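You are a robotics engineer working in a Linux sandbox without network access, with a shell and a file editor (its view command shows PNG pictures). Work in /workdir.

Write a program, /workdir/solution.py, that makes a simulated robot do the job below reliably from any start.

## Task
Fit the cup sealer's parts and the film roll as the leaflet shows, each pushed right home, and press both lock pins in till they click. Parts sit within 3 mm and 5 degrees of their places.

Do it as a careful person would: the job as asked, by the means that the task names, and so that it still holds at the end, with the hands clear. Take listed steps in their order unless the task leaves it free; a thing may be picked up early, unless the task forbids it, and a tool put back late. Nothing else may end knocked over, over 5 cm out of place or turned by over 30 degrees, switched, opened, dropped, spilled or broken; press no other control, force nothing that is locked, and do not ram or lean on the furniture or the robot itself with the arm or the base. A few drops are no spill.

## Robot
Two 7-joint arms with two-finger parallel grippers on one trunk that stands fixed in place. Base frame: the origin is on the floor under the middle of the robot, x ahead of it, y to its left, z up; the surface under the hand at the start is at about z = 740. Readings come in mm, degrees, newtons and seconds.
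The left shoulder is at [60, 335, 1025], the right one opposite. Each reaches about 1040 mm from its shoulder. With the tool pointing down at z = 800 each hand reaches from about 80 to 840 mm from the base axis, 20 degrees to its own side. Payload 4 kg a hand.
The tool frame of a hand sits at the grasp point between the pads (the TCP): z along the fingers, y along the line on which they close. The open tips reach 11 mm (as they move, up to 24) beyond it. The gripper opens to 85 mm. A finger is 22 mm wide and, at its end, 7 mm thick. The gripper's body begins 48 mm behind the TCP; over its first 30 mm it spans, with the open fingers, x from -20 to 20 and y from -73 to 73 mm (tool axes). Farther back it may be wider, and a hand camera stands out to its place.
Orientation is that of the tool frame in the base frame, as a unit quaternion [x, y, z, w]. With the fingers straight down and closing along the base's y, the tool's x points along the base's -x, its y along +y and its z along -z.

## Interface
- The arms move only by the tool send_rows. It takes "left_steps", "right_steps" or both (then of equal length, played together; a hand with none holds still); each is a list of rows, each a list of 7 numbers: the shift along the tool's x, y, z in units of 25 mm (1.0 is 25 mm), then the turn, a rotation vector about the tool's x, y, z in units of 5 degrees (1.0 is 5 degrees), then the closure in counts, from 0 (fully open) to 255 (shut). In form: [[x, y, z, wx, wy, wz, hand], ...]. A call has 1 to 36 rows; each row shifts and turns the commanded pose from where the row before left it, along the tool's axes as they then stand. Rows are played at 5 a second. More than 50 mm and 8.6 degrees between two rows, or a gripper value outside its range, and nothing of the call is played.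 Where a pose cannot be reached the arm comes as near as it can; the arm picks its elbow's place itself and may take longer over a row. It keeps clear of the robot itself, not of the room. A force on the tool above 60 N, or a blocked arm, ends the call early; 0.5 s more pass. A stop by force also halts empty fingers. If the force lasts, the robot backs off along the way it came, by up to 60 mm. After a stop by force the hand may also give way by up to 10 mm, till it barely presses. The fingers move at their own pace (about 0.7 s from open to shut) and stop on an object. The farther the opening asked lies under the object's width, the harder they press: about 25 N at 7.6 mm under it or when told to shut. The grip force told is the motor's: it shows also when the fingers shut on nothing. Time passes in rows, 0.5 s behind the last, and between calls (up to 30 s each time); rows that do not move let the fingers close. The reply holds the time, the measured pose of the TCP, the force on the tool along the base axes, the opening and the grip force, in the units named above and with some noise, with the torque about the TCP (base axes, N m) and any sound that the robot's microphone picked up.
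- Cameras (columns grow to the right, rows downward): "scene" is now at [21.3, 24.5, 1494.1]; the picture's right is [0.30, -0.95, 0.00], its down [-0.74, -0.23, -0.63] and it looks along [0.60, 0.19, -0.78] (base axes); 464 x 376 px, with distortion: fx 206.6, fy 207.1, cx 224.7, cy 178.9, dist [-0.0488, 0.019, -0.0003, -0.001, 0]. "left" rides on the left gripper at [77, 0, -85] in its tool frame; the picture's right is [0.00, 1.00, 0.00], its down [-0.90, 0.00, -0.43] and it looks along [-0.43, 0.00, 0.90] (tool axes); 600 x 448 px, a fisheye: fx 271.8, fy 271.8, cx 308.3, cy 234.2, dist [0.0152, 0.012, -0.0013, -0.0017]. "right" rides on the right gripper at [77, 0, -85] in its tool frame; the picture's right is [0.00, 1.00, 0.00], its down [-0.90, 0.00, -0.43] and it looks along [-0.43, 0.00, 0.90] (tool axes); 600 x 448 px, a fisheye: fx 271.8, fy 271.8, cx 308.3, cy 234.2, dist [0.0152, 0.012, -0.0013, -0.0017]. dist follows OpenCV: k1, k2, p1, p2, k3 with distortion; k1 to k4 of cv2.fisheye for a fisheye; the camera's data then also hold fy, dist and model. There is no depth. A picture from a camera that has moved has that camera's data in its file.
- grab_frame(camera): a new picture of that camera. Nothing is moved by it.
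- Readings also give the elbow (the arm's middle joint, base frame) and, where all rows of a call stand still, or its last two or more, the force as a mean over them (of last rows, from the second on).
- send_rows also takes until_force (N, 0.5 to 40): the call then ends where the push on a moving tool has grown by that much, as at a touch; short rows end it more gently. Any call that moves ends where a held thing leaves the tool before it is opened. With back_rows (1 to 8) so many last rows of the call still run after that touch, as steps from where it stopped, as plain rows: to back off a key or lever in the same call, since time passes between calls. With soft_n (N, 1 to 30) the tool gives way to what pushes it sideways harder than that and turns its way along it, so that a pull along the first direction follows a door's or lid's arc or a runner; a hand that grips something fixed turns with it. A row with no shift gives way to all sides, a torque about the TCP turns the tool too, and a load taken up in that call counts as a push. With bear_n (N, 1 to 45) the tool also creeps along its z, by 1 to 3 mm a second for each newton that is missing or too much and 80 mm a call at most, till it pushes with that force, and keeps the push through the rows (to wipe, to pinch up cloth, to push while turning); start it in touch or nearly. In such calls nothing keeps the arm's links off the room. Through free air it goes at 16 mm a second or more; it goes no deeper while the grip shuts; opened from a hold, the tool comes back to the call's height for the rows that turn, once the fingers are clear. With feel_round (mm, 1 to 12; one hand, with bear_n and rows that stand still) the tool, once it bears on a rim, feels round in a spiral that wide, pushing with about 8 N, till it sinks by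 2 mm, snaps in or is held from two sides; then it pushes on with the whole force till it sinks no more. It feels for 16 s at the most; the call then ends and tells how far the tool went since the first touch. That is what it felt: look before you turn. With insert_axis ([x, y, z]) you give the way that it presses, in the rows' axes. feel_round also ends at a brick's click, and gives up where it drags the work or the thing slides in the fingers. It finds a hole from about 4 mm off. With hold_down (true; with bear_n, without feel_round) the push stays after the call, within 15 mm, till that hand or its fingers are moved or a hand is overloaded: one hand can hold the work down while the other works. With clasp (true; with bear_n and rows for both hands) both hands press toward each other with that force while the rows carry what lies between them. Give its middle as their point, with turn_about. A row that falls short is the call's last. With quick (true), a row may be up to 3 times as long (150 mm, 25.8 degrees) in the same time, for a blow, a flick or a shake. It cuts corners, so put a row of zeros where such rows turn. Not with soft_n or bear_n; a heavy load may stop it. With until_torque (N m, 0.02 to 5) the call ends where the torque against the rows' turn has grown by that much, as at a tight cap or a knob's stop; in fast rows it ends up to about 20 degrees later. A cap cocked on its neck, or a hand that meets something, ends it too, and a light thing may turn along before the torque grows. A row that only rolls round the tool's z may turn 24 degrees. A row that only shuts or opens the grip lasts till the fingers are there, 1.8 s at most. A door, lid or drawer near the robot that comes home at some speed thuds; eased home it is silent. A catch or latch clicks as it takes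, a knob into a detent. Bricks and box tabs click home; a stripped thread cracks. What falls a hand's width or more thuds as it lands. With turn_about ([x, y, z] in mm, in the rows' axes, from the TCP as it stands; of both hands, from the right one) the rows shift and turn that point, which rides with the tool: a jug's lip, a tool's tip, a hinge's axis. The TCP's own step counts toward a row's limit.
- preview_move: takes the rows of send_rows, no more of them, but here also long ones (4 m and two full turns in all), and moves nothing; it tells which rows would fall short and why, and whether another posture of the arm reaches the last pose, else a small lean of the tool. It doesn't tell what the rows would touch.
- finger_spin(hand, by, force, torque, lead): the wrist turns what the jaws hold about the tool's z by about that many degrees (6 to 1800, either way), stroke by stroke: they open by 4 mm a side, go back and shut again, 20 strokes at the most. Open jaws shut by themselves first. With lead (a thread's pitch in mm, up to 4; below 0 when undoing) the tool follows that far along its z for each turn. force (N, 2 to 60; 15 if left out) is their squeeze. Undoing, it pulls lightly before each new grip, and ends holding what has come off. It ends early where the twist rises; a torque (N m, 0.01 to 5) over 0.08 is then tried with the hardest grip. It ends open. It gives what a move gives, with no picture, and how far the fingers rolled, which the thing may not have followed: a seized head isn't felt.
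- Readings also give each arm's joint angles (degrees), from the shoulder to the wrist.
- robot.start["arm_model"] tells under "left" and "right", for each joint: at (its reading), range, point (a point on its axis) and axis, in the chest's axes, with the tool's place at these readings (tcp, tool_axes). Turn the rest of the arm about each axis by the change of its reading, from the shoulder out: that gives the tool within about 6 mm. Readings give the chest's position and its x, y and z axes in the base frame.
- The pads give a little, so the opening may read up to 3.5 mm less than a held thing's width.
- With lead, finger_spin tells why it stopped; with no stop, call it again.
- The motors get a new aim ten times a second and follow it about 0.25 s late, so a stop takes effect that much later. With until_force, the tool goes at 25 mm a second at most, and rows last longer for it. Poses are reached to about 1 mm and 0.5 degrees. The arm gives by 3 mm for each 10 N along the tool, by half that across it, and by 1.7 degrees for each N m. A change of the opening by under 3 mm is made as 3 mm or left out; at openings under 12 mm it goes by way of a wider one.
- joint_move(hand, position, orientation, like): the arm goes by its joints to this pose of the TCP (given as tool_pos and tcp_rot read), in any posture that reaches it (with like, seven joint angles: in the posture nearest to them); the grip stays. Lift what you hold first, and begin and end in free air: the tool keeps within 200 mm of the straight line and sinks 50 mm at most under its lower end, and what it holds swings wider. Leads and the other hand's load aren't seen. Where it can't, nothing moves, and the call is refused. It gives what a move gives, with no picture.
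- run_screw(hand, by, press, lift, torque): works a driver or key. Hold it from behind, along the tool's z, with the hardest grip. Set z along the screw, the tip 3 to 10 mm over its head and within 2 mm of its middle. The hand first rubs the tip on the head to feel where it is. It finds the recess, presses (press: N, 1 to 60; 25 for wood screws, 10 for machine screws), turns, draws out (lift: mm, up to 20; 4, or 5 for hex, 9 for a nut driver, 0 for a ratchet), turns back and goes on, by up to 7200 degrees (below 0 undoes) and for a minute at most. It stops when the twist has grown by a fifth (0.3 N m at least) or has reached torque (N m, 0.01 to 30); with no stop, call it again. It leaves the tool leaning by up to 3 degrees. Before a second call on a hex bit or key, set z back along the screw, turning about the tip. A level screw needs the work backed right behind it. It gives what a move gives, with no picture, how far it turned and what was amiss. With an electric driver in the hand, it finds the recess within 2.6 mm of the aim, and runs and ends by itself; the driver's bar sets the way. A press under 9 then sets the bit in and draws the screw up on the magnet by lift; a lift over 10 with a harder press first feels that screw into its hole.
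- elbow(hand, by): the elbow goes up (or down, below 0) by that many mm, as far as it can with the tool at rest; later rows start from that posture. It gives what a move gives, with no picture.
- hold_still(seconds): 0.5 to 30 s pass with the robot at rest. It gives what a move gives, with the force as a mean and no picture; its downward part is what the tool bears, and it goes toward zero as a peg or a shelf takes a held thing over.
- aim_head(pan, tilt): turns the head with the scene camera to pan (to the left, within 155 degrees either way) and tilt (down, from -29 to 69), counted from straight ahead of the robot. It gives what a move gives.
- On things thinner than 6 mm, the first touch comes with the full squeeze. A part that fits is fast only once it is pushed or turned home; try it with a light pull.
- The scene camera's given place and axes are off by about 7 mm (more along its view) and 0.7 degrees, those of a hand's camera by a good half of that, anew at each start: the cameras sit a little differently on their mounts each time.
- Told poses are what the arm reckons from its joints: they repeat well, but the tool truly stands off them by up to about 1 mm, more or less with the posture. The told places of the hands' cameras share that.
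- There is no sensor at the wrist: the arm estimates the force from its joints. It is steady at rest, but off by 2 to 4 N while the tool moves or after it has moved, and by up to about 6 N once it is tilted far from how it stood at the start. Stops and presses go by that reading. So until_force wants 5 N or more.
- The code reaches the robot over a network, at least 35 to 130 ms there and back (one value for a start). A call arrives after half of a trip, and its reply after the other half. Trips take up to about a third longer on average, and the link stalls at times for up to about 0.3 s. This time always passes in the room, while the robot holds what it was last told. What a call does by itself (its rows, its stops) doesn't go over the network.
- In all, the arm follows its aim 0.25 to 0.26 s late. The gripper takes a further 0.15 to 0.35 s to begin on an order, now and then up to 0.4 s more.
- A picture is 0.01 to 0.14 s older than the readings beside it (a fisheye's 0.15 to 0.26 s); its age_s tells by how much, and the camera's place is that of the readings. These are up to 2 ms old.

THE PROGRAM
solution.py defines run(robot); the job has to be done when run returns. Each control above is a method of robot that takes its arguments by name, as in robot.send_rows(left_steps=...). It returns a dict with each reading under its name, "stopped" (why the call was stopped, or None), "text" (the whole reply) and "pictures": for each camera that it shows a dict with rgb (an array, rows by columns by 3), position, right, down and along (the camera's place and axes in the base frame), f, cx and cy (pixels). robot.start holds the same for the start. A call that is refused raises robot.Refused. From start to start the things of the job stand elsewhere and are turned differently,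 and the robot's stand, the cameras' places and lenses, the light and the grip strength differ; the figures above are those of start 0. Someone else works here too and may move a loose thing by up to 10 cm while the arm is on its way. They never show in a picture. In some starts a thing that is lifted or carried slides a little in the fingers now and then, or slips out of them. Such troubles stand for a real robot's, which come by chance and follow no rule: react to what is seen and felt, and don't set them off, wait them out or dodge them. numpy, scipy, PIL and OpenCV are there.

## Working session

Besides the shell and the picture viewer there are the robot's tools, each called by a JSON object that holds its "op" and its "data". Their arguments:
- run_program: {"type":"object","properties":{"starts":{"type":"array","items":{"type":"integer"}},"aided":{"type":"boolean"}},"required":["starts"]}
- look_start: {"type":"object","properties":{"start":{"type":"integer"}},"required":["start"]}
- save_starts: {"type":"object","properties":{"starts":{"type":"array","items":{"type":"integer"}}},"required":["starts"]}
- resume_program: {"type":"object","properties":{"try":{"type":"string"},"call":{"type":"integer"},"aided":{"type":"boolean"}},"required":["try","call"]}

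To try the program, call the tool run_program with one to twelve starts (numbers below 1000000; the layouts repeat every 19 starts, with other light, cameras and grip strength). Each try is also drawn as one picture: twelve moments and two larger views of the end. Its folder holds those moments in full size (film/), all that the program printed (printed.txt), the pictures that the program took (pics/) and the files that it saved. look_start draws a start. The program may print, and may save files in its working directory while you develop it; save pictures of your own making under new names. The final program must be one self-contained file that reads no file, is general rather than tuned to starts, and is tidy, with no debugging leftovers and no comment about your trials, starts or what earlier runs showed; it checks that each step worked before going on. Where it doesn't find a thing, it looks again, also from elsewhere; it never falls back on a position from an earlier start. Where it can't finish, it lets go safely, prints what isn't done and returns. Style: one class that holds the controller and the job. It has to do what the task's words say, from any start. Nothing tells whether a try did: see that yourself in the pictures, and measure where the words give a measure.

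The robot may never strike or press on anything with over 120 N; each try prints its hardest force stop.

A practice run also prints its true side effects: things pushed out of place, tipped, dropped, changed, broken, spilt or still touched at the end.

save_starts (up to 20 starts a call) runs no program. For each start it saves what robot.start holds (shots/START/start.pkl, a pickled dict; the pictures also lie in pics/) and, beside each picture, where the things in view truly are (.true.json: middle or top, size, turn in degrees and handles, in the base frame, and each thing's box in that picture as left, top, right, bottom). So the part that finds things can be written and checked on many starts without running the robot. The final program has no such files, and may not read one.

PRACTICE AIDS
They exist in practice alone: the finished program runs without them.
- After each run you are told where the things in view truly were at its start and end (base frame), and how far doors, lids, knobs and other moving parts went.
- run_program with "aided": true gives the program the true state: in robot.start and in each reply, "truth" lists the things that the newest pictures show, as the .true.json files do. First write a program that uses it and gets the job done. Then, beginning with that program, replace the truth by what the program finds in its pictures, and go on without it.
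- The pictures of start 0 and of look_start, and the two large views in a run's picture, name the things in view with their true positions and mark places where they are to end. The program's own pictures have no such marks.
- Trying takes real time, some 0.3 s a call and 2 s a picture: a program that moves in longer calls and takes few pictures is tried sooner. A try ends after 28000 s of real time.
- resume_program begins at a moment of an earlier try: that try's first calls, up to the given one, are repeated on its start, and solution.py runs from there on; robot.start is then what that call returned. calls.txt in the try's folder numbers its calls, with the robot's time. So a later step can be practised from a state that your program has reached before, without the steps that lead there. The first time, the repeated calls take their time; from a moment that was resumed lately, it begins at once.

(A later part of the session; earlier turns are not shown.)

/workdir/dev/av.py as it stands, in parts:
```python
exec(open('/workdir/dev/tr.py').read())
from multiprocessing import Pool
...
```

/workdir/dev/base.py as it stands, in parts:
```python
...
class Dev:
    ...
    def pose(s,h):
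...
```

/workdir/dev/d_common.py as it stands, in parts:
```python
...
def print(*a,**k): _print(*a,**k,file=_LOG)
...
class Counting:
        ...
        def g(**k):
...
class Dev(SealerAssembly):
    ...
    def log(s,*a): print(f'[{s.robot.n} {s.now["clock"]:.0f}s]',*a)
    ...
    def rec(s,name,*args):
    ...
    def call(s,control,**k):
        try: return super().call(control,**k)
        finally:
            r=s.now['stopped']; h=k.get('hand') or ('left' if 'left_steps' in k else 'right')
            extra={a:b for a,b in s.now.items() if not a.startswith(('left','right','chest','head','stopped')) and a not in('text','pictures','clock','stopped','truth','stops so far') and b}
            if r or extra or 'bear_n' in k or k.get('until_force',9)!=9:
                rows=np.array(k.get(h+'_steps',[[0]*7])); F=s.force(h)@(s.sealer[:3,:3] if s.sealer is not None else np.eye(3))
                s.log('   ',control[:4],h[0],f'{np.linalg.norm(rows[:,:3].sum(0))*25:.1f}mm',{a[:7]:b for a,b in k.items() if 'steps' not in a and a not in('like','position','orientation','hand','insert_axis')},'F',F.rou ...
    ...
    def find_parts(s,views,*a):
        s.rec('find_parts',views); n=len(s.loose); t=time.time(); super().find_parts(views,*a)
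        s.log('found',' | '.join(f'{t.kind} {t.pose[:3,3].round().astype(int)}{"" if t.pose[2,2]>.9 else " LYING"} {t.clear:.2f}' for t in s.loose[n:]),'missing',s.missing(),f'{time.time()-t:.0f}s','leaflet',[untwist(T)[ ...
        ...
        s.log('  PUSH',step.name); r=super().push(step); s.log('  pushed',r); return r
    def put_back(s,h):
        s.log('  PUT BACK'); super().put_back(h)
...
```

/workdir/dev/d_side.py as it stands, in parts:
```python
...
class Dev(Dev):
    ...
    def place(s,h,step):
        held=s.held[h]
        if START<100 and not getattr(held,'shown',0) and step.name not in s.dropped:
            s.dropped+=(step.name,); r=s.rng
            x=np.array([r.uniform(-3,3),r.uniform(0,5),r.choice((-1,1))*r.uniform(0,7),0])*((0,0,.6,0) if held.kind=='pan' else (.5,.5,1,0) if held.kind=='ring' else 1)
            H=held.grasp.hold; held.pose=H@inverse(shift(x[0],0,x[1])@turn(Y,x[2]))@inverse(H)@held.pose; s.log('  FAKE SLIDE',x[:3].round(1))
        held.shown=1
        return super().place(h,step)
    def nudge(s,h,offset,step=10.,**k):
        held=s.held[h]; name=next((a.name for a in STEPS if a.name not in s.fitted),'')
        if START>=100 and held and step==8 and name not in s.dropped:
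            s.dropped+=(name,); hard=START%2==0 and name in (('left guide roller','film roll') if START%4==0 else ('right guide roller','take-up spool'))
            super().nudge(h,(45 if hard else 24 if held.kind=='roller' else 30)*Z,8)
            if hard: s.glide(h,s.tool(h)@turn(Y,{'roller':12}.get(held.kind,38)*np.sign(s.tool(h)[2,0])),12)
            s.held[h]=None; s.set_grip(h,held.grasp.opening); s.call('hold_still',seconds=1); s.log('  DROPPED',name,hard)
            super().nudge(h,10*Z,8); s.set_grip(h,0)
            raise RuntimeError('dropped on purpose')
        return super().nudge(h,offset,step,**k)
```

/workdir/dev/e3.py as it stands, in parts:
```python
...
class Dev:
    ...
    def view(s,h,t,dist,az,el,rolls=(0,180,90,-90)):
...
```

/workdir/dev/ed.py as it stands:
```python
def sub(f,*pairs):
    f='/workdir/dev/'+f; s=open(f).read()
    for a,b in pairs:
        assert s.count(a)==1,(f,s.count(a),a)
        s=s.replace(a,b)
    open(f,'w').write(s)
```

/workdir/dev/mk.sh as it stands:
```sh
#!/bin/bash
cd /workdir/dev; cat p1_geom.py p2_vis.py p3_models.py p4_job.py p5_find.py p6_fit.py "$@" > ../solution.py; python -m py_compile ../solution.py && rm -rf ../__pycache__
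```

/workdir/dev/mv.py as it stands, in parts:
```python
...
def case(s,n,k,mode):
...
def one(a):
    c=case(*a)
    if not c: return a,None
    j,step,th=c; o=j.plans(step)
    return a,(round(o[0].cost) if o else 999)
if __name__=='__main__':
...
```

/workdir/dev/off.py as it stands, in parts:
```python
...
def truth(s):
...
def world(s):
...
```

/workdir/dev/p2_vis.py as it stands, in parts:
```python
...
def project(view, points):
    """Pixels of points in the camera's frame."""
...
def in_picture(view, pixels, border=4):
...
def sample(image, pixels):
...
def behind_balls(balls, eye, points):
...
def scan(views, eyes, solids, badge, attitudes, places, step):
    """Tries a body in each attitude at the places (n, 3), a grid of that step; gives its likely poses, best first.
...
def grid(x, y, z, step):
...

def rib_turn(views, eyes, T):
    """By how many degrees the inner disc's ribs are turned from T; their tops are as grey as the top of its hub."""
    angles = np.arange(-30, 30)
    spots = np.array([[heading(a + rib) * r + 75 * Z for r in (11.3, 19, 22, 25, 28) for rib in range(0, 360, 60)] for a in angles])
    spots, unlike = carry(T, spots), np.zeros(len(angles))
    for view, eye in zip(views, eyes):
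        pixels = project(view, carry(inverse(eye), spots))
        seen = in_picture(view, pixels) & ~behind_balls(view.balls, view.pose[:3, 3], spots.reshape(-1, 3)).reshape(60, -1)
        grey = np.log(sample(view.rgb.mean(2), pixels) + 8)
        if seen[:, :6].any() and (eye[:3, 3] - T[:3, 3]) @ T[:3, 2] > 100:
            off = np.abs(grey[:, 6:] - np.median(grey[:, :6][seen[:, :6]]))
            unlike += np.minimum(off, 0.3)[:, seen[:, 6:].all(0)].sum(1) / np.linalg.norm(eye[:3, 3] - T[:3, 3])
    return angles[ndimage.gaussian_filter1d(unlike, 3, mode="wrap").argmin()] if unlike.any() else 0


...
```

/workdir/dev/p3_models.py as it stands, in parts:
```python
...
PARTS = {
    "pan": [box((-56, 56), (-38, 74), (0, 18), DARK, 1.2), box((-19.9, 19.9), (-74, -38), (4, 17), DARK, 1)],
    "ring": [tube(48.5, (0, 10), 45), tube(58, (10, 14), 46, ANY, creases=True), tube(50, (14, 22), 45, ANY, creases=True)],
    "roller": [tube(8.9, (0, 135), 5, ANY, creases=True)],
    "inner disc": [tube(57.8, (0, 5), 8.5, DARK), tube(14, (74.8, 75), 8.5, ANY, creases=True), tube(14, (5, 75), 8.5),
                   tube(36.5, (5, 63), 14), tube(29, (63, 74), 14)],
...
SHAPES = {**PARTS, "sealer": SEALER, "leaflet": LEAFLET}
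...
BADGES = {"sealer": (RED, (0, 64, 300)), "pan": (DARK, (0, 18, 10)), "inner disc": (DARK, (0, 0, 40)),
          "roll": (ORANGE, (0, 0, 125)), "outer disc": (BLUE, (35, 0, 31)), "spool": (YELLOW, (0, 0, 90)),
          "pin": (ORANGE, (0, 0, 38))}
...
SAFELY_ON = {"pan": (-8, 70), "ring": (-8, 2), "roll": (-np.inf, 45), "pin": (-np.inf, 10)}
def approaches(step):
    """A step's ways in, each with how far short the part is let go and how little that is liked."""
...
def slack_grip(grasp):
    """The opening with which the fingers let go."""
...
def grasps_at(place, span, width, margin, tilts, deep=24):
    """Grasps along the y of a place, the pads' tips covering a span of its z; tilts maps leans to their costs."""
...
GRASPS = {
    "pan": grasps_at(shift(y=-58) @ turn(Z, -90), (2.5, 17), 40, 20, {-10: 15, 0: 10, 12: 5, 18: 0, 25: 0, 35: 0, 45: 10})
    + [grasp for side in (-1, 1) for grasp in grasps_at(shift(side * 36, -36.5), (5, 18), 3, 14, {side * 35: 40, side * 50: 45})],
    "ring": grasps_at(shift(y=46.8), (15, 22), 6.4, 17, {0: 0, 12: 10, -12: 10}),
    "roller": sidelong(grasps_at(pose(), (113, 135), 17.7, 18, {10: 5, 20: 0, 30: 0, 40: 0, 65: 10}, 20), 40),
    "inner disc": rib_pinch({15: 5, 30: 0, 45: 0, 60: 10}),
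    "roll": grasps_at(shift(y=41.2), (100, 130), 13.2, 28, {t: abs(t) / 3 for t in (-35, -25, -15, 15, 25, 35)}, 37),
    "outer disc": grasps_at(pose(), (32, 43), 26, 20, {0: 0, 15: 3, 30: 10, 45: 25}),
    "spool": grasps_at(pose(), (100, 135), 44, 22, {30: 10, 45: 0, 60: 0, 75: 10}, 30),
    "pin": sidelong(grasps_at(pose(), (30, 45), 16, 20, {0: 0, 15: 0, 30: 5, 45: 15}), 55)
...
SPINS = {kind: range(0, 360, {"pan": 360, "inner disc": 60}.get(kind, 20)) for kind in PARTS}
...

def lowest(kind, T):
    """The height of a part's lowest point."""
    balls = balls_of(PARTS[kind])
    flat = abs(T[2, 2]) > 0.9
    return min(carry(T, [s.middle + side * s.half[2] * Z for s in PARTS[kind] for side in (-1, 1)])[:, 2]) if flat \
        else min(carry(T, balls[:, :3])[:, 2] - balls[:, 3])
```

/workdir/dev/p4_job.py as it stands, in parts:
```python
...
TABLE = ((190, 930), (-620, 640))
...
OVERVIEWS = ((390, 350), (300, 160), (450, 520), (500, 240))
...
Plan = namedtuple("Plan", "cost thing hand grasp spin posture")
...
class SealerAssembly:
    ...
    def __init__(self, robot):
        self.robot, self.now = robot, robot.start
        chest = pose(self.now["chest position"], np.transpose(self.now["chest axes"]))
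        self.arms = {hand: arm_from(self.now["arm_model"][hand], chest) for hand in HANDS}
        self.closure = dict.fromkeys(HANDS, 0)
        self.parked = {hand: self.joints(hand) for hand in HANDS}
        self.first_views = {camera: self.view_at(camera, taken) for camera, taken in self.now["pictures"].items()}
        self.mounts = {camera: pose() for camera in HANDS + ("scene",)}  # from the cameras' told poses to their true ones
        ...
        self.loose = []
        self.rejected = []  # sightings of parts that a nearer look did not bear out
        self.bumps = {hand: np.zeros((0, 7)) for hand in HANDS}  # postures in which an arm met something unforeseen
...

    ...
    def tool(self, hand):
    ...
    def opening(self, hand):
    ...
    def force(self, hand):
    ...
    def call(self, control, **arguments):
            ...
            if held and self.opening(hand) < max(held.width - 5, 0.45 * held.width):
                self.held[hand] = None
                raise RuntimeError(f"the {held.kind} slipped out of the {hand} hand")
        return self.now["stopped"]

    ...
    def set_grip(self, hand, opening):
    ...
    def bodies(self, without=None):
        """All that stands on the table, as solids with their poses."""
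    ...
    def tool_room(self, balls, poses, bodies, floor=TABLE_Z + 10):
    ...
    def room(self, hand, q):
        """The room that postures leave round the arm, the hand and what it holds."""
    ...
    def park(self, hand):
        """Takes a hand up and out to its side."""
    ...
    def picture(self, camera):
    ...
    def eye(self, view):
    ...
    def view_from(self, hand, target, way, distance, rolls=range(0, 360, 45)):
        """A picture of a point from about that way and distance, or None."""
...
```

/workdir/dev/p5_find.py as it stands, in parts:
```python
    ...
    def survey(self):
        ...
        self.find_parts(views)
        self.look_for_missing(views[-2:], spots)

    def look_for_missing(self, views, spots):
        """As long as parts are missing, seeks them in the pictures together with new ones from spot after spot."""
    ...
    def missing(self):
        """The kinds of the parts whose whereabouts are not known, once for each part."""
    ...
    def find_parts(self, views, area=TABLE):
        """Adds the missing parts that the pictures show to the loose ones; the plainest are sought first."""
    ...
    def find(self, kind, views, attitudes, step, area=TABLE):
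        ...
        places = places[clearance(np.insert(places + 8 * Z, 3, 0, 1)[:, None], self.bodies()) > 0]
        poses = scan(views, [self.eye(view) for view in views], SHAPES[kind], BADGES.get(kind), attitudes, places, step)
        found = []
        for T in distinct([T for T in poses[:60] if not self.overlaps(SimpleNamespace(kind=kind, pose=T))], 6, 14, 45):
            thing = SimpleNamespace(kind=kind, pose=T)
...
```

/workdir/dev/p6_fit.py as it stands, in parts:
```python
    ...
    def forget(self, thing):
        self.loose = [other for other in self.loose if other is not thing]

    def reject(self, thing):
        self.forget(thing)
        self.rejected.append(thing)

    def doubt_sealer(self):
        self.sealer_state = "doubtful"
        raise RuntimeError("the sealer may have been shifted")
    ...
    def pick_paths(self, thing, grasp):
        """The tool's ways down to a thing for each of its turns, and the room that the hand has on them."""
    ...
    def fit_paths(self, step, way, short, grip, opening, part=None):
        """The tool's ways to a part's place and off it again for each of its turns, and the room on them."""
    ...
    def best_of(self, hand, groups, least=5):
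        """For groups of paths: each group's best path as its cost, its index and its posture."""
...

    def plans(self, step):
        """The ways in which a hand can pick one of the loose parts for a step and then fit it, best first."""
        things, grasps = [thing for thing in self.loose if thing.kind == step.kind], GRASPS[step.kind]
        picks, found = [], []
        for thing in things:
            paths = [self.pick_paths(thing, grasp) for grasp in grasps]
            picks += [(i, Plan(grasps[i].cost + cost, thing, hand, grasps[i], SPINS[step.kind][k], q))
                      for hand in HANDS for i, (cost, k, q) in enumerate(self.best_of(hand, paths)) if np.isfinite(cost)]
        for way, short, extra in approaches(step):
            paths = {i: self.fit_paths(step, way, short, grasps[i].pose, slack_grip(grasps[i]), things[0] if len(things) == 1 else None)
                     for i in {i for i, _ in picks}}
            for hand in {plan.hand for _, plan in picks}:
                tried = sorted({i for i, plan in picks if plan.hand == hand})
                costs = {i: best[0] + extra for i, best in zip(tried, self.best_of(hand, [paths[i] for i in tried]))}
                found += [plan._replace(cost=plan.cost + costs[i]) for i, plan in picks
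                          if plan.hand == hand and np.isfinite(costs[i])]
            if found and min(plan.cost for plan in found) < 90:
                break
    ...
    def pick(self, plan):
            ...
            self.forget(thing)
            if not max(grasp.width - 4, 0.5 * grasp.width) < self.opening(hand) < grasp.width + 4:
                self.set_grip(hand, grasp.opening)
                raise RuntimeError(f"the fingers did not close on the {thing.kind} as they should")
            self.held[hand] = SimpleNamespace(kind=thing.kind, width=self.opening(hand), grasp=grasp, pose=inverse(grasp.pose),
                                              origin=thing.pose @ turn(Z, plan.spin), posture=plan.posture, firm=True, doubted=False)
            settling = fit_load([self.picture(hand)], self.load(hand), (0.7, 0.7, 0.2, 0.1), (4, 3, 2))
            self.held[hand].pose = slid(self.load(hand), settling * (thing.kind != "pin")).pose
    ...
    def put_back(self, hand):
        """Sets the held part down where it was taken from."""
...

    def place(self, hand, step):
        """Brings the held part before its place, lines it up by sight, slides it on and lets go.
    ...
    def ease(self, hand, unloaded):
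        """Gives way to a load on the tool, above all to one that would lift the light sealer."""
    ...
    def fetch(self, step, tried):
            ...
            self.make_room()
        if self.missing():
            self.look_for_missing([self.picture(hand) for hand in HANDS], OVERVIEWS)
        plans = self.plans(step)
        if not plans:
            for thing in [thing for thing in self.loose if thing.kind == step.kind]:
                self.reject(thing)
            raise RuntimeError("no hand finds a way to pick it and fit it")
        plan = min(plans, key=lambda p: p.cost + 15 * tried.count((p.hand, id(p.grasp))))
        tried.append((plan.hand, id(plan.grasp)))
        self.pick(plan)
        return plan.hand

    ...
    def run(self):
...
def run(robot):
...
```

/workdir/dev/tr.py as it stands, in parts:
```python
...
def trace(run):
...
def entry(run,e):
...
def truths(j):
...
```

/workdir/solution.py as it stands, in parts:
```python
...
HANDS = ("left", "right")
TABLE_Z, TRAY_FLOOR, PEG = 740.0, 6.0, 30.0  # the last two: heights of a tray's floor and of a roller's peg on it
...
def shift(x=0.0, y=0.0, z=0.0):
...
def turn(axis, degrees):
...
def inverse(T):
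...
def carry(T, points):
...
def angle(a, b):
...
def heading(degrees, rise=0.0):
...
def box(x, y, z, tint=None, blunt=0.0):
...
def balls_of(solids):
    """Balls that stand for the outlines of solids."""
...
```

```bash
cd /workdir/dev; cat > dg.py <<'E'
import sys; A=sys.argv[1:]; sys.argv=['a']; sys.path.insert(0,'/workdir/dev')
from mv import *
n=int(A[0]); 
if len(A)>2: exec(A[2])
for s in eval(A[1]):
    j,step,th=case(s,n,0,'lie'); print('layout',s,th.pose[:3,3],th.pose[:3,2])
    G=GRASPS[step.kind]; P=[j.pick_paths(th,g) for g in G]
    pk={h:[c[0] for c in j.best_of(h,P)] for h in HANDS}
    ft={h:np.min([[c[0]+extra for c in j.best_of(h,[j.fit_paths(step,way,short,g.pose,slack_grip(g),th) for g in G])] for way,short,extra in approaches(step)],0) for h in HANDS}
    print('  '+' | '.join(f'{angle(g.pose[:3,2],-Z):.0f}{"u" if g.pose[2,0]>0.01 else "d"} r{P[i].room.max():.0f} p'+','.join('%.0f'%pk[h][i] for h in HANDS)+' f'+','.join('%.0f'%ft[h][i] for h in HANDS) for i,g in enumerate(G)).replace('inf','-'))
E
export OMP_NUM_THREADS=1; python dg.py 3 "(2,3)" 'GRASPS["roller"]+=grasps_at(pose(),(100,135),17.7,18,{50:0,65:0,75:0,90:0},14)'; python dg.py 5 "(0,2,3)"; python dg.py 7 "(2,8)"
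```

```text
layout 2 [ 563.  -184.5  754.9] [-0.9 -0.5  0. ]
  10d r-1 p-,- f72,67 | 10u r-1 p-,- f63,72 | 20d r-1 p-,- f53,55 | 20u r-1 p-,- f54,62 | 30d r-1 p-,- f51,65 | 40d r-1 p-,- f62,62 | 65d r-1 p-,- f85,85 | 65u r-1 p-,- f74,74 | 50d r-1 p-,- f69,73 | 50u r-1 p-,- f62,72 | 65d r-1 p-,- f98,71 | 65u r-1 p-,- f89,79 | 75d r-1 p-,- f-,50 | 75u r-1 p-,- f-,55 | 90d r15 p43,24 f-,59 | 90u r15 p32,35 f-,66
layout 3 [ 536.9 -276.2  754.9] [-0.5  0.9  0. ]
  10d r-1 p-,- f87,80 | 10u r-1 p-,- f77,90 | 20d r-1 p-,- f57,78 | 20u r-1 p-,- f54,72 | 30d r-1 p-,- f52,73 | 40d r-1 p-,- f62,68 | 65d r-1 p-,- f86,85 | 65u r-1 p-,- f75,75 | 50d r-1 p-,- f74,79 | 50u r-1 p-,- f66,73 | 65d r-1 p-,- f-,- | 65u r-1 p-,- f91,83 | 75d r-1 p-,- f-,71 | 75u r-1 p-,- f-,75 | 90d r15 p34,31 f-,64 | 90u r15 p56,20 f-,71
layout 0 [428.4 401.7 793.8] [0.7 0.7 0. ]
  35u r2 p-,- f80,- | 35d r34 p-,- f88,- | 25u r-1 p-,- f-,- | 25d r18 p-,- f-,- | 15u r-1 p-,- f-,- | 15d r-1 p-,- f-,- | 15d r-1 p-,- f-,- | 15u r-1 p-,- f-,- | 25d r21 p-,- f-,- | 25u r-1 p-,- f-,- | 35d r34 p-,- f82,- | 35u r0 p-,- f74,-
layout 2 [490.5 381.3 793.8] [ 0.3 -1.   0. ]
  35u r-1 p-,- f92,88 | 35d r-1 p-,- f102,97 | 25u r-1 p-,- f-,- | 25d r-1 p-,- f-,- | 15u r-1 p-,- f-,- | 15d r-1 p-,- f-,- | 15d r-1 p-,- f-,- | 15u r-1 p-,- f-,- | 25d r-1 p-,- f-,- | 25u r-1 p-,- f-,- | 35d r-1 p-,- f99,94 | 35u r-1 p-,- f89,86
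layout 3 [429.3 307.8 793.8] [ 0.7 -0.7  0. ]
  35u r-1 p-,- f89,95 | 35d r-1 p-,- f100,98 | 25u r-1 p-,- f-,- | 25d r-1 p-,- f-,- | 15u r-1 p-,- f-,- | 15d r-1 p-,- f-,- | 15d r-1 p-,- f-,- | 15u r-1 p-,- f-,- | 25d r-1 p-,- f-,- | 25u r-1 p-,- f-,- | 35d r-1 p-,- f96,93 | 35u r-1 p-,- f86,90
layout 2 [ 637.3 -295.7  785.6] [ 1.  -0.3 -0.1]
  30d r6 p-,- f47,46 | 30u r-1 p-,- f37,37 | 45d r23 p-,- f32,32 | 45u r-0 p-,- f24,24 | 60d r23 p-,- f32,31 | 60u r23 p-,- f21,21 | 75d r24 p-,- f30,25 | 75u r24 p-,- f21,19
layout 8 [ 553.3 -328.8  785.6] [ 0.5  0.9 -0.1]
  30d r-1 p-,- f55,- | 30u r-1 p-,- f44,- | 45d r-1 p-,- f38,42 | 45u r-1 p-,- f27,31 | 60d r-1 p-,- f33,37 | 60u r-1 p-,- f22,32 | 75d r12 p-,- f32,31 | 75u r12 p-,- f21,29
```

```bash
cd /workdir/dev; cat > /tmp/e4.py <<'E'
from ed import sub
sub('p2_vis.py',
('''def rib_turn(views''','''def greys(view, eye, spots):
    """How light a picture is at spots (n, m, 3), as logarithms, and which of them it shows."""
    pixels = project(view, carry(inverse(eye), spots))
    hidden = behind_balls(view.balls, view.pose[:3, 3], spots.reshape(-1, 3)).reshape(len(spots), -1)
    return np.log(sample(view.rgb.mean(2), pixels) + 8), in_picture(view, pixels) & ~hidden


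def with_handle(views, eyes, T):
    """The pan's pose with its square body as at T and its handle on that side which is darkest in the pictures."""
    poses = [T @ shift(y=18) @ turn(Z, a) @ shift(y=-18) for a in range(0, 360, 90)]
    spots = np.array([carry(side, grid((-12, 13), (-68, -49), 17, 6)) for side in poses])
    looks = [grey.mean(1) for grey, seen in (greys(view, eye, spots) for view, eye in zip(views, eyes)) if seen.all()]
    return poses[np.mean(looks, 0).argmin()] if looks else T


def rib_turn(views'''),
('''        pixels = project(view, carry(inverse(eye), spots))
        seen = in_picture(view, pixels) & ~behind_balls(view.balls, view.pose[:3, 3], spots.reshape(-1, 3)).reshape(60, -1)
        grey = np.log(sample(view.rgb.mean(2), pixels) + 8)
''','''        grey, seen = greys(view, eye, spots)
'''))
sub('p5_find.py',
('''        poses = scan(views, [self.eye(view) for view in views], SHAPES[kind], BADGES.get(kind), attitudes, places, step)
''','''        eyes = [self.eye(view) for view in views]
        poses = scan(views, eyes, SHAPES[kind], BADGES.get(kind), attitudes, places, step)[:60]
        poses = [with_handle(views, eyes, T) for T in poses] if kind == "pan" else poses
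'''),
('for T in poses[:60] if','for T in poses if'),
('''    def look_for_missing(self''','''    def look_again(self):
        """Seeks missing parts, first from nearby round the place where one was last, then all over the table."""
        spot = np.append(np.clip(self.last_seen[:2], *np.transpose(TABLE)), TABLE_Z)
        hand, side = ("left", 1) if spot[1] > 0 else ("right", -1)
        self.unseen = [([box((-170, 170), (-170, 170), (0, 155))], pose(spot))]
        try:
            self.park(HANDS[hand == "left"])
            views = [self.view_from(hand, spot, heading(side * azimuth, 70), 360) for azimuth in (-130, 180, 90)]
        finally:
            self.unseen = []
        views = [view for view in views if view]
        if views:
            self.find_parts(views, np.clip(spot[:2, None] + (-170, 170), *np.transpose(TABLE)[..., None]))
        self.look_for_missing(views[-2:], OVERVIEWS)

    def look_for_missing(self'''))
sub('p4_job.py',
('''        self.rejected = []''','''        self.last_seen = np.mean(TABLE, 1)  # where a part was when it left the loose ones or the fingers
        self.rejected = []'''),
('''                self.held[hand] = None
''','''                self.held[hand], self.last_seen = None, self.tool(hand)[:2, 3]
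'''))
sub('p3_models.py',
('''65: 10}, 20), 40),''','''65: 10}, 20), 40)
    + grasps_at(pose(), (105, 135), 17.7, 14, {90: 80}, 14),'''),
('60: 0, 75: 10}, 30)','60: 0, 75: 10, 90: 40}, 30)'))
sub('p6_fit.py',
('''        self.loose = [other for other in self.loose if other is not thing]
''','''        self.loose, self.last_seen = [other for other in self.loose if other is not thing], thing.pose[:2, 3]
'''),
('''    def plans(self, step):
        """The ways in which a hand can pick one of the loose parts for a step and then fit it, best first."""
        things, grasps = [thing for thing in self.loose if thing.kind == step.kind], GRASPS[step.kind]
        picks, found = [], []
        for thing in things:
            paths = [self.pick_paths(thing, grasp) for grasp in grasps]
            picks += [(i, Plan(grasps[i].cost + cost, thing, hand, grasps[i], SPINS[step.kind][k], q))
                      for hand in HANDS for i, (cost, k, q) in enumerate(self.best_of(hand, paths)) if np.isfinite(cost)]
        for way, short, extra in approaches(step):
            paths = {i: self.fit_paths(step, way, short, grasps[i].pose, slack_grip(grasps[i]), things[0] if len(things) == 1 else None)
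                     for i in {i for i, _ in picks}}
            for hand in {plan.hand for _, plan in picks}:
                tried = sorted({i for i, plan in picks if plan.hand == hand})
                costs = {i: best[0] + extra for i, best in zip(tried, self.best_of(hand, [paths[i] for i in tried]))}
                found += [plan._replace(cost=plan.cost + costs[i]) for i, plan in picks
                          if plan.hand == hand and np.isfinite(costs[i])]
''','''    def picks(self, thing):
        """The best way to pick a thing for each hand and each of its grasps, by their indices, that allow of one."""
        grasps = GRASPS[thing.kind]
        paths = [self.pick_paths(thing, grasp) for grasp in grasps]
        return {(hand, i): Plan(grasps[i].cost + cost, thing, hand, grasps[i], SPINS[thing.kind][k], q)
                for hand in HANDS for i, (cost, k, q) in enumerate(self.best_of(hand, paths)) if np.isfinite(cost)}

    def plans(self, step):
        """The ways in which a hand can pick one of the loose parts for a step and then fit it, best first."""
        things, grasps = [thing for thing in self.loose if thing.kind == step.kind], GRASPS[step.kind]
        picks, found = [(i, plan) for thing in things for (_, i), plan in self.picks(thing).items()], []
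        gone = things[0] if len(things) == 1 else None
        for way, short, extra in approaches(step):
            paths = {i: self.fit_paths(step, way, short, grasps[i].pose, slack_grip(grasps[i]), gone) for i in dict(picks)}
            for hand in HANDS:
                tried = sorted({i for i, plan in picks if plan.hand == hand})
                bests = self.best_of(hand, [paths[i] for i in tried]) if tried else ()
                costs = {i: best[0] + extra for i, best in zip(tried, bests)}
                found += [plan._replace(cost=plan.cost + costs[i]) for i, plan in picks
                          if plan.hand == hand and np.isfinite(costs[i])]
'''),
('''            self.forget(thing)
            if not max(grasp.width - 4, 0.5 * grasp.width) < self.opening(hand) < grasp.width + 4:
                self.set_grip(hand, grasp.opening)
                raise RuntimeError(f"the fingers did not close on the {thing.kind} as they should")
''','''            if not max(grasp.width - 4, 0.5 * grasp.width) < self.opening(hand) < grasp.width + 4:
                self.reject(thing)
                self.set_grip(hand, grasp.opening)
                raise RuntimeError(f"the fingers did not close on the {thing.kind} as they should")
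            self.forget(thing)
'''),
('''    def place(self, hand, step):''','''    def turn_round(self, thing):
        """Sets a loose part down the other way round, so that its other side is got at; tells whether that could be done."""
        was, picks = thing.pose, self.picks(thing)
        middle = pose(carry(was, balls_of(PARTS[thing.kind])[:, :3].mean(0)))
        thing.pose = turned = middle @ turn(Z, 180) @ inverse(middle) @ was
        pairs = [(picks[key], put) for key, put in self.picks(thing).items() if key in picks]
        thing.pose = was
        if pairs:
            pick, put = min(pairs, key=lambda pair: pair[0].cost + pair[1].cost)
            self.pick(pick)
            self.held[pick.hand].origin, self.held[pick.hand].posture = turned @ turn(Z, put.spin), put.posture
            self.put_back(pick.hand)
        return bool(pairs)

    def place(self, hand, step):'''),
('''        if self.missing():
            self.look_for_missing([self.picture(hand) for hand in HANDS], OVERVIEWS)
        plans = self.plans(step)
        if not plans:
''','''        if self.missing():
            self.look_again()
        plans, things = self.plans(step), [thing for thing in self.loose if thing.kind == step.kind]
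        for thing in things:
            if not plans and thing.kind in ("roller", "roll") and thing.pose[2, 2] < 0.9:  # their ends are alike
                thing.pose = thing.pose @ pose(2 * PARTS[thing.kind][0].middle) @ turn(X, 180)
                plans = self.plans(step)
            if not plans and (thing.kind == "pan" or thing.pose[2, 2] < 0.9) and not self.regripped and self.turn_round(thing):
                plans = self.plans(step)
        if not plans:
'''),
)
E
PYTHONPATH=. python /tmp/e4.py; export OMP_NUM_THREADS=1 OPENBLAS_NUM_THREADS=1; python - <<'E'
from ed import sub
sub('mv.py',("j,step,th=c; o=j.plans(step)","""j,step,th=c; j.loose=[t for t in j.loose if t is th or t.kind!=th.kind]; o=j.plans(step)
    if not o and th.kind in('roller','roll'): th.pose=th.pose@pose(2*PARTS[th.kind][0].middle)@turn(X,180); o=j.plans(step)
    if not o:
        p=j.picks(th); m=pose(carry(th.pose,balls_of(PARTS[th.kind])[:,:3].mean(0))); th.pose=m@turn(Z,180)@inverse(m)@th.pose
        if p.keys()&j.picks(th).keys(): o=j.plans(step)"""))
E
timeout 500 python mv.py lie 2 2 3 5 7 | cut -c1-300; python -c "
import sys; sys.argv=['a']
from mv import *
print(balls_of(PARTS['pan'])[:,:3].mean(0), [one((8,0,k,'move')) for k in range(6)])"
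```

```text
left guide roller 38 median 999.0 none [(0, 0), (0, 1), (2, 1), (3, 0), (3, 1), (4, 1), (6, 1), (7, 0), (8, 0), (8, 1), (11, 1), (12, 0), (12, 1), (13, 0), (15, 0), (15, 1), (16, 0), (16, 1), (17, 0), (17, 1), (18, 1)] 34s
right guide roller 38 median 172.0 none [(0, 0), (0, 1), (9, 0), (9, 1), (11, 0), (11, 1), (17, 1)] 22s
film roll 38 median 156.0 none [(11, 1)] 38s
take-up spool 38 median 64.0 none [(1, 1), (15, 1)] 23s
[ 0.  -6.7  9.5] [((8, 0, 0, 'move'), 85), ((8, 0, 1, 'move'), 999), ((8, 0, 2, 'move'), 999), ((8, 0, 3, 'move'), 118), ((8, 0, 4, 'move'), 85), ((8, 0, 5, 'move'), 89)]
```

```bash
cd /workdir/dev; cat > /tmp/e5.py <<'E'
from ed import sub
import re
s=open('/workdir/dev/p6_fit.py').read()
a=s.index('    def turn_round(self'); b=s.index('    def place(self, hand, step):')
s=s[:a]+'''    def rearrange(self, step, thing):
        """Sets a loose part down so that it can be picked for its step: turned round, or where its like stood at first."""
        was, picks = thing.pose, self.picks(thing)
        places = [was] + [T for kind, T in self.first_places if kind == thing.kind]
        for T in [T for place in places for T in (place, turned_round(thing.kind, place))][1:]:
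            thing.pose = T
            free = self.tool_room(balls_of(PARTS[thing.kind]), T[None], self.bodies(thing), 0)[0] > 3
            pairs = [(picks[key], put) for key, put in self.picks(thing).items() if key in picks] if free else []
            useful, thing.pose = pairs and self.plans(step), was
            if useful:
                pick, put = min(pairs, key=lambda pair: pair[0].cost + pair[1].cost)
                self.pick(pick)
                self.held[pick.hand].origin, self.held[pick.hand].posture = T @ turn(Z, put.spin), put.posture
                return self.put_back(pick.hand)

'''+s[b:]
open('/workdir/dev/p6_fit.py','w').write(s)
sub('p6_fit.py',
('''            if not plans and (thing.kind == "pan" or thing.pose[2, 2] < 0.9) and not self.regripped and self.turn_round(thing):
                plans = self.plans(step)
''','''            if not plans:
                self.rearrange(step, thing)
                plans = self.plans(step)
'''))
sub('p3_models.py',('''def lowest(kind, T):''','''def turned_round(kind, T):
    """A part's pose after half a turn on the spot."""
    outline = carry(T, balls_of(PARTS[kind])[:, :3])
    middle = pose((outline.min(0) + outline.max(0)) / 2)
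    return middle @ turn(Z, 180) @ inverse(middle) @ T


def lowest(kind, T):'''))
sub('p4_job.py',('''        self.rejected = []''','''        self.first_places = []  # the parts' kinds and poses as they were found
        self.rejected = []'''))
sub('p5_find.py',('''        self.look_for_missing(views[-2:], spots)
''','''        self.look_for_missing(views[-2:], spots)
        self.first_places = [(thing.kind, thing.pose) for thing in self.loose]
'''))
s=open('/workdir/dev/mv.py').read()
a=s.index("    if not o:\n"); b=s.index("    return a,(round")
s=s[:a]+'''    if not o:
        j.first_places=[(t.kind,t.pose) for t in world(a[0]).loose]
        def pick(p): j.held[p.hand]=SimpleNamespace()
        def put(h): th.pose=j.held[h].origin; j.held[h]=None
        j.pick,j.put_back=pick,put; j.rearrange(step,th); o=j.plans(step)
'''+s[b:]
open('/workdir/dev/mv.py','w').write(s)
E
PYTHONPATH=. python /tmp/e5.py; sed -i 's/    outline = carry(T, balls_of(PARTS\[kind\])\[:, :3\])/    spots = carry(T, balls_of(PARTS[kind])[:, :3])/; s/    middle = pose((outline.min(0) + outline.max(0)) \/ 2)/    middle = pose((spots.min(0) + spots.max(0)) \/ 2)/' p3_models.py; export OMP_NUM_THREADS=1 OPENBLAS_NUM_THREADS=1
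timeout 500 python mv.py lie 2 2 3 5 7 4 | cut -c1-300; python -c "
import sys; sys.argv=['a']
from mv import *
print([one((8,0,k,'move')) for k in range(6)])"
```

```text
left guide roller 38 median 176.0 none [(2, 1), (7, 0), (11, 1), (17, 0), (17, 1)] 67s
right guide roller 38 median 165.5 none [(0, 0), (9, 0), (9, 1), (17, 1)] 32s
film roll 38 median 153.5 none [] 42s
take-up spool 38 median 64.0 none [(1, 1), (15, 1)] 21s
inner reel disc 38 median 999.0 none [(0, 0), (0, 1), (1, 0), (1, 1), (2, 0), (2, 1), (3, 1), (5, 0), (6, 0), (6, 1), (7, 0), (8, 1), (9, 0), (9, 1), (10, 0), (11, 1), (12, 0), (13, 1), (14, 0), (14, 1), (15, 0), (15, 1), (18, 1)] 16s
[((8, 0, 0, 'move'), 89), ((8, 0, 1, 'move'), 999), ((8, 0, 2, 'move'), 999), ((8, 0, 3, 'move'), 118), ((8, 0, 4, 'move'), 85), ((8, 0, 5, 'move'), 95)]
```

```bash
cd /workdir/dev; cat > /tmp/ph.py <<'E'
exec(open('/workdir/dev/tr.py').read())
from multiprocessing import Pool
def one(run):
    out=[]
    try: T=trace(run)
    except Exception: return ''
    for e in [e for e in T if e[0]=='find_parts'][:(4 if run.endswith('103') else 1)]:
        _,j,(views,)=entry(run,e); j.loose=[t for t in j.loose if t.kind!='pan']; j.rejected=[]
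        tt=[t for t in truths(j) if t['name']=='drip pan']
        n=int(run[9:])%19
        from off import truth
        P=[T for k,T in truth(n) if k=='pan'][0]; eyes=[j.eye(v) for v in views]
        poses=[P@shift(y=18)@turn(Z,a)@shift(y=-18) for a in range(0,360,90)]
        spots=np.array([carry(side,grid((-12,13),(-68,-49),17,6)) for side in poses])
        looks=[g.mean(1) for g,seen in (greys(v,eye,spots) for v,eye in zip(views,eyes)) if seen.all()]
        m=np.mean(looks,0) if looks else np.zeros(4)
        out.append(f'{run[9:]}:{len(looks)}/{m[1:].min()-m[0]:.2f}')
    return ' '.join(out)
with Pool(2) as p: print(*p.map(one,[r for r in sorted(os.listdir('/workdir/runs')) if r[:3] in('016','017','018')]))
E
OMP_NUM_THREADS=1 python /tmp/ph.py
```

```text
38:4/0.20 39:4/0.63 41:4/0.68 43:4/0.70 45:4/0.70 46:3/0.90 47:4/0.68 49:4/0.43 50:4/0.78 53:4/0.57 55:4/0.63 56:4/0.70 58:4/0.59 59:4/0.69 61:4/0.67 62:4/0.71 63:4/0.73 66:6/0.70 67:4/0.68 70:4/0.66 71:4/0.62 72:4/0.62 73:4/0.72 74:4/0.63 100:4/0.71 102:4/0.67 103:5/0.95 103:1/0.88 103:1/0.87 103:1/0.88 59:4/0.69 62:4/0.71 67:4/0.68 71:4/0.61 72:4/0.62 77:4/0.56
```

```bash
cd /workdir/dev; sed -i 's/np.log(sample(view.rgb.mean(2), pixels) + 8), in_picture/np.log(sample(view.rgb.max(2), pixels) + 8), in_picture/' p2_vis.py; export OMP_NUM_THREADS=1 OPENBLAS_NUM_THREADS=1; python /tmp/ph.py | tr ' ' '\n' | sort -t/ -k2 -n | head -3; python - <<'E'
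from ed import sub
sub('d_side.py',('if START<100 and','if START==59 and'),('if START>=100 and','if 100<=START<=110 and'))
sub('d_common.py',("    def put_back(s,h):","""    def ease(s,h,f):
        n=s.robot.n; l=s.force(h)-f; super().ease(h,f)
        if s.robot.n>n: s.log('  EASED',l.round(1),'->',(s.force(h)-f).round(1))
    def draw_back(s,h,g):
        r=super().draw_back(h,g); s.log('  DRAWN BACK',r); return r
    def rearrange(s,step,t):
        s.log('  REARRANGE'); super().rearrange(step,t)
    def put_back(s,h):"""),
("if r or extra or 'bear_n' in k or k.get('until_force',9)!=9:","if r or extra or k.get('until_force',9) not in(8,9):"),
("s.rec('find_parts',views); n=len(s.loose)","s.rec('find_parts',views,*a); n=len(s.loose)"))
E
(python fake.py 5 8 2>&1 | cut -c1-150 | grep -v PLAN | tail -8) & (python fake.py 0 1 2>&1 | cut -c1-150 | grep -v PLAN| tail -8); wait
```

```text
38:4/0.37
49:4/0.40
77:4/0.54
layout 5
 surveyed 4 8 84.76691754468048
All parts are fitted.
clock 737.680627904304 calls 409 pics 87
layout 8
 surveyed 4 8 89.20037960384751
All parts are fitted.
clock 761.8441852721937 calls 421 pics 87
[154 284s]   route left 5 [12.8 27.7] 3.7s
[171 311s]   route left 6 [27.9 15.3] 3.6s
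All parts are fitted.
clock 721.0506540790509 calls 407 pics 87
layout 1
 surveyed 4 8 88.7146822137648
All parts are fitted.
clock 779.4385321583691 calls 427 pics 89
```

```bash
cd /workdir/dev; ./mk.sh d_common.py d_side.py; tar czf bak/r019.tgz p[1-6]_*.py d_*.py
```

```text
(no output)
```

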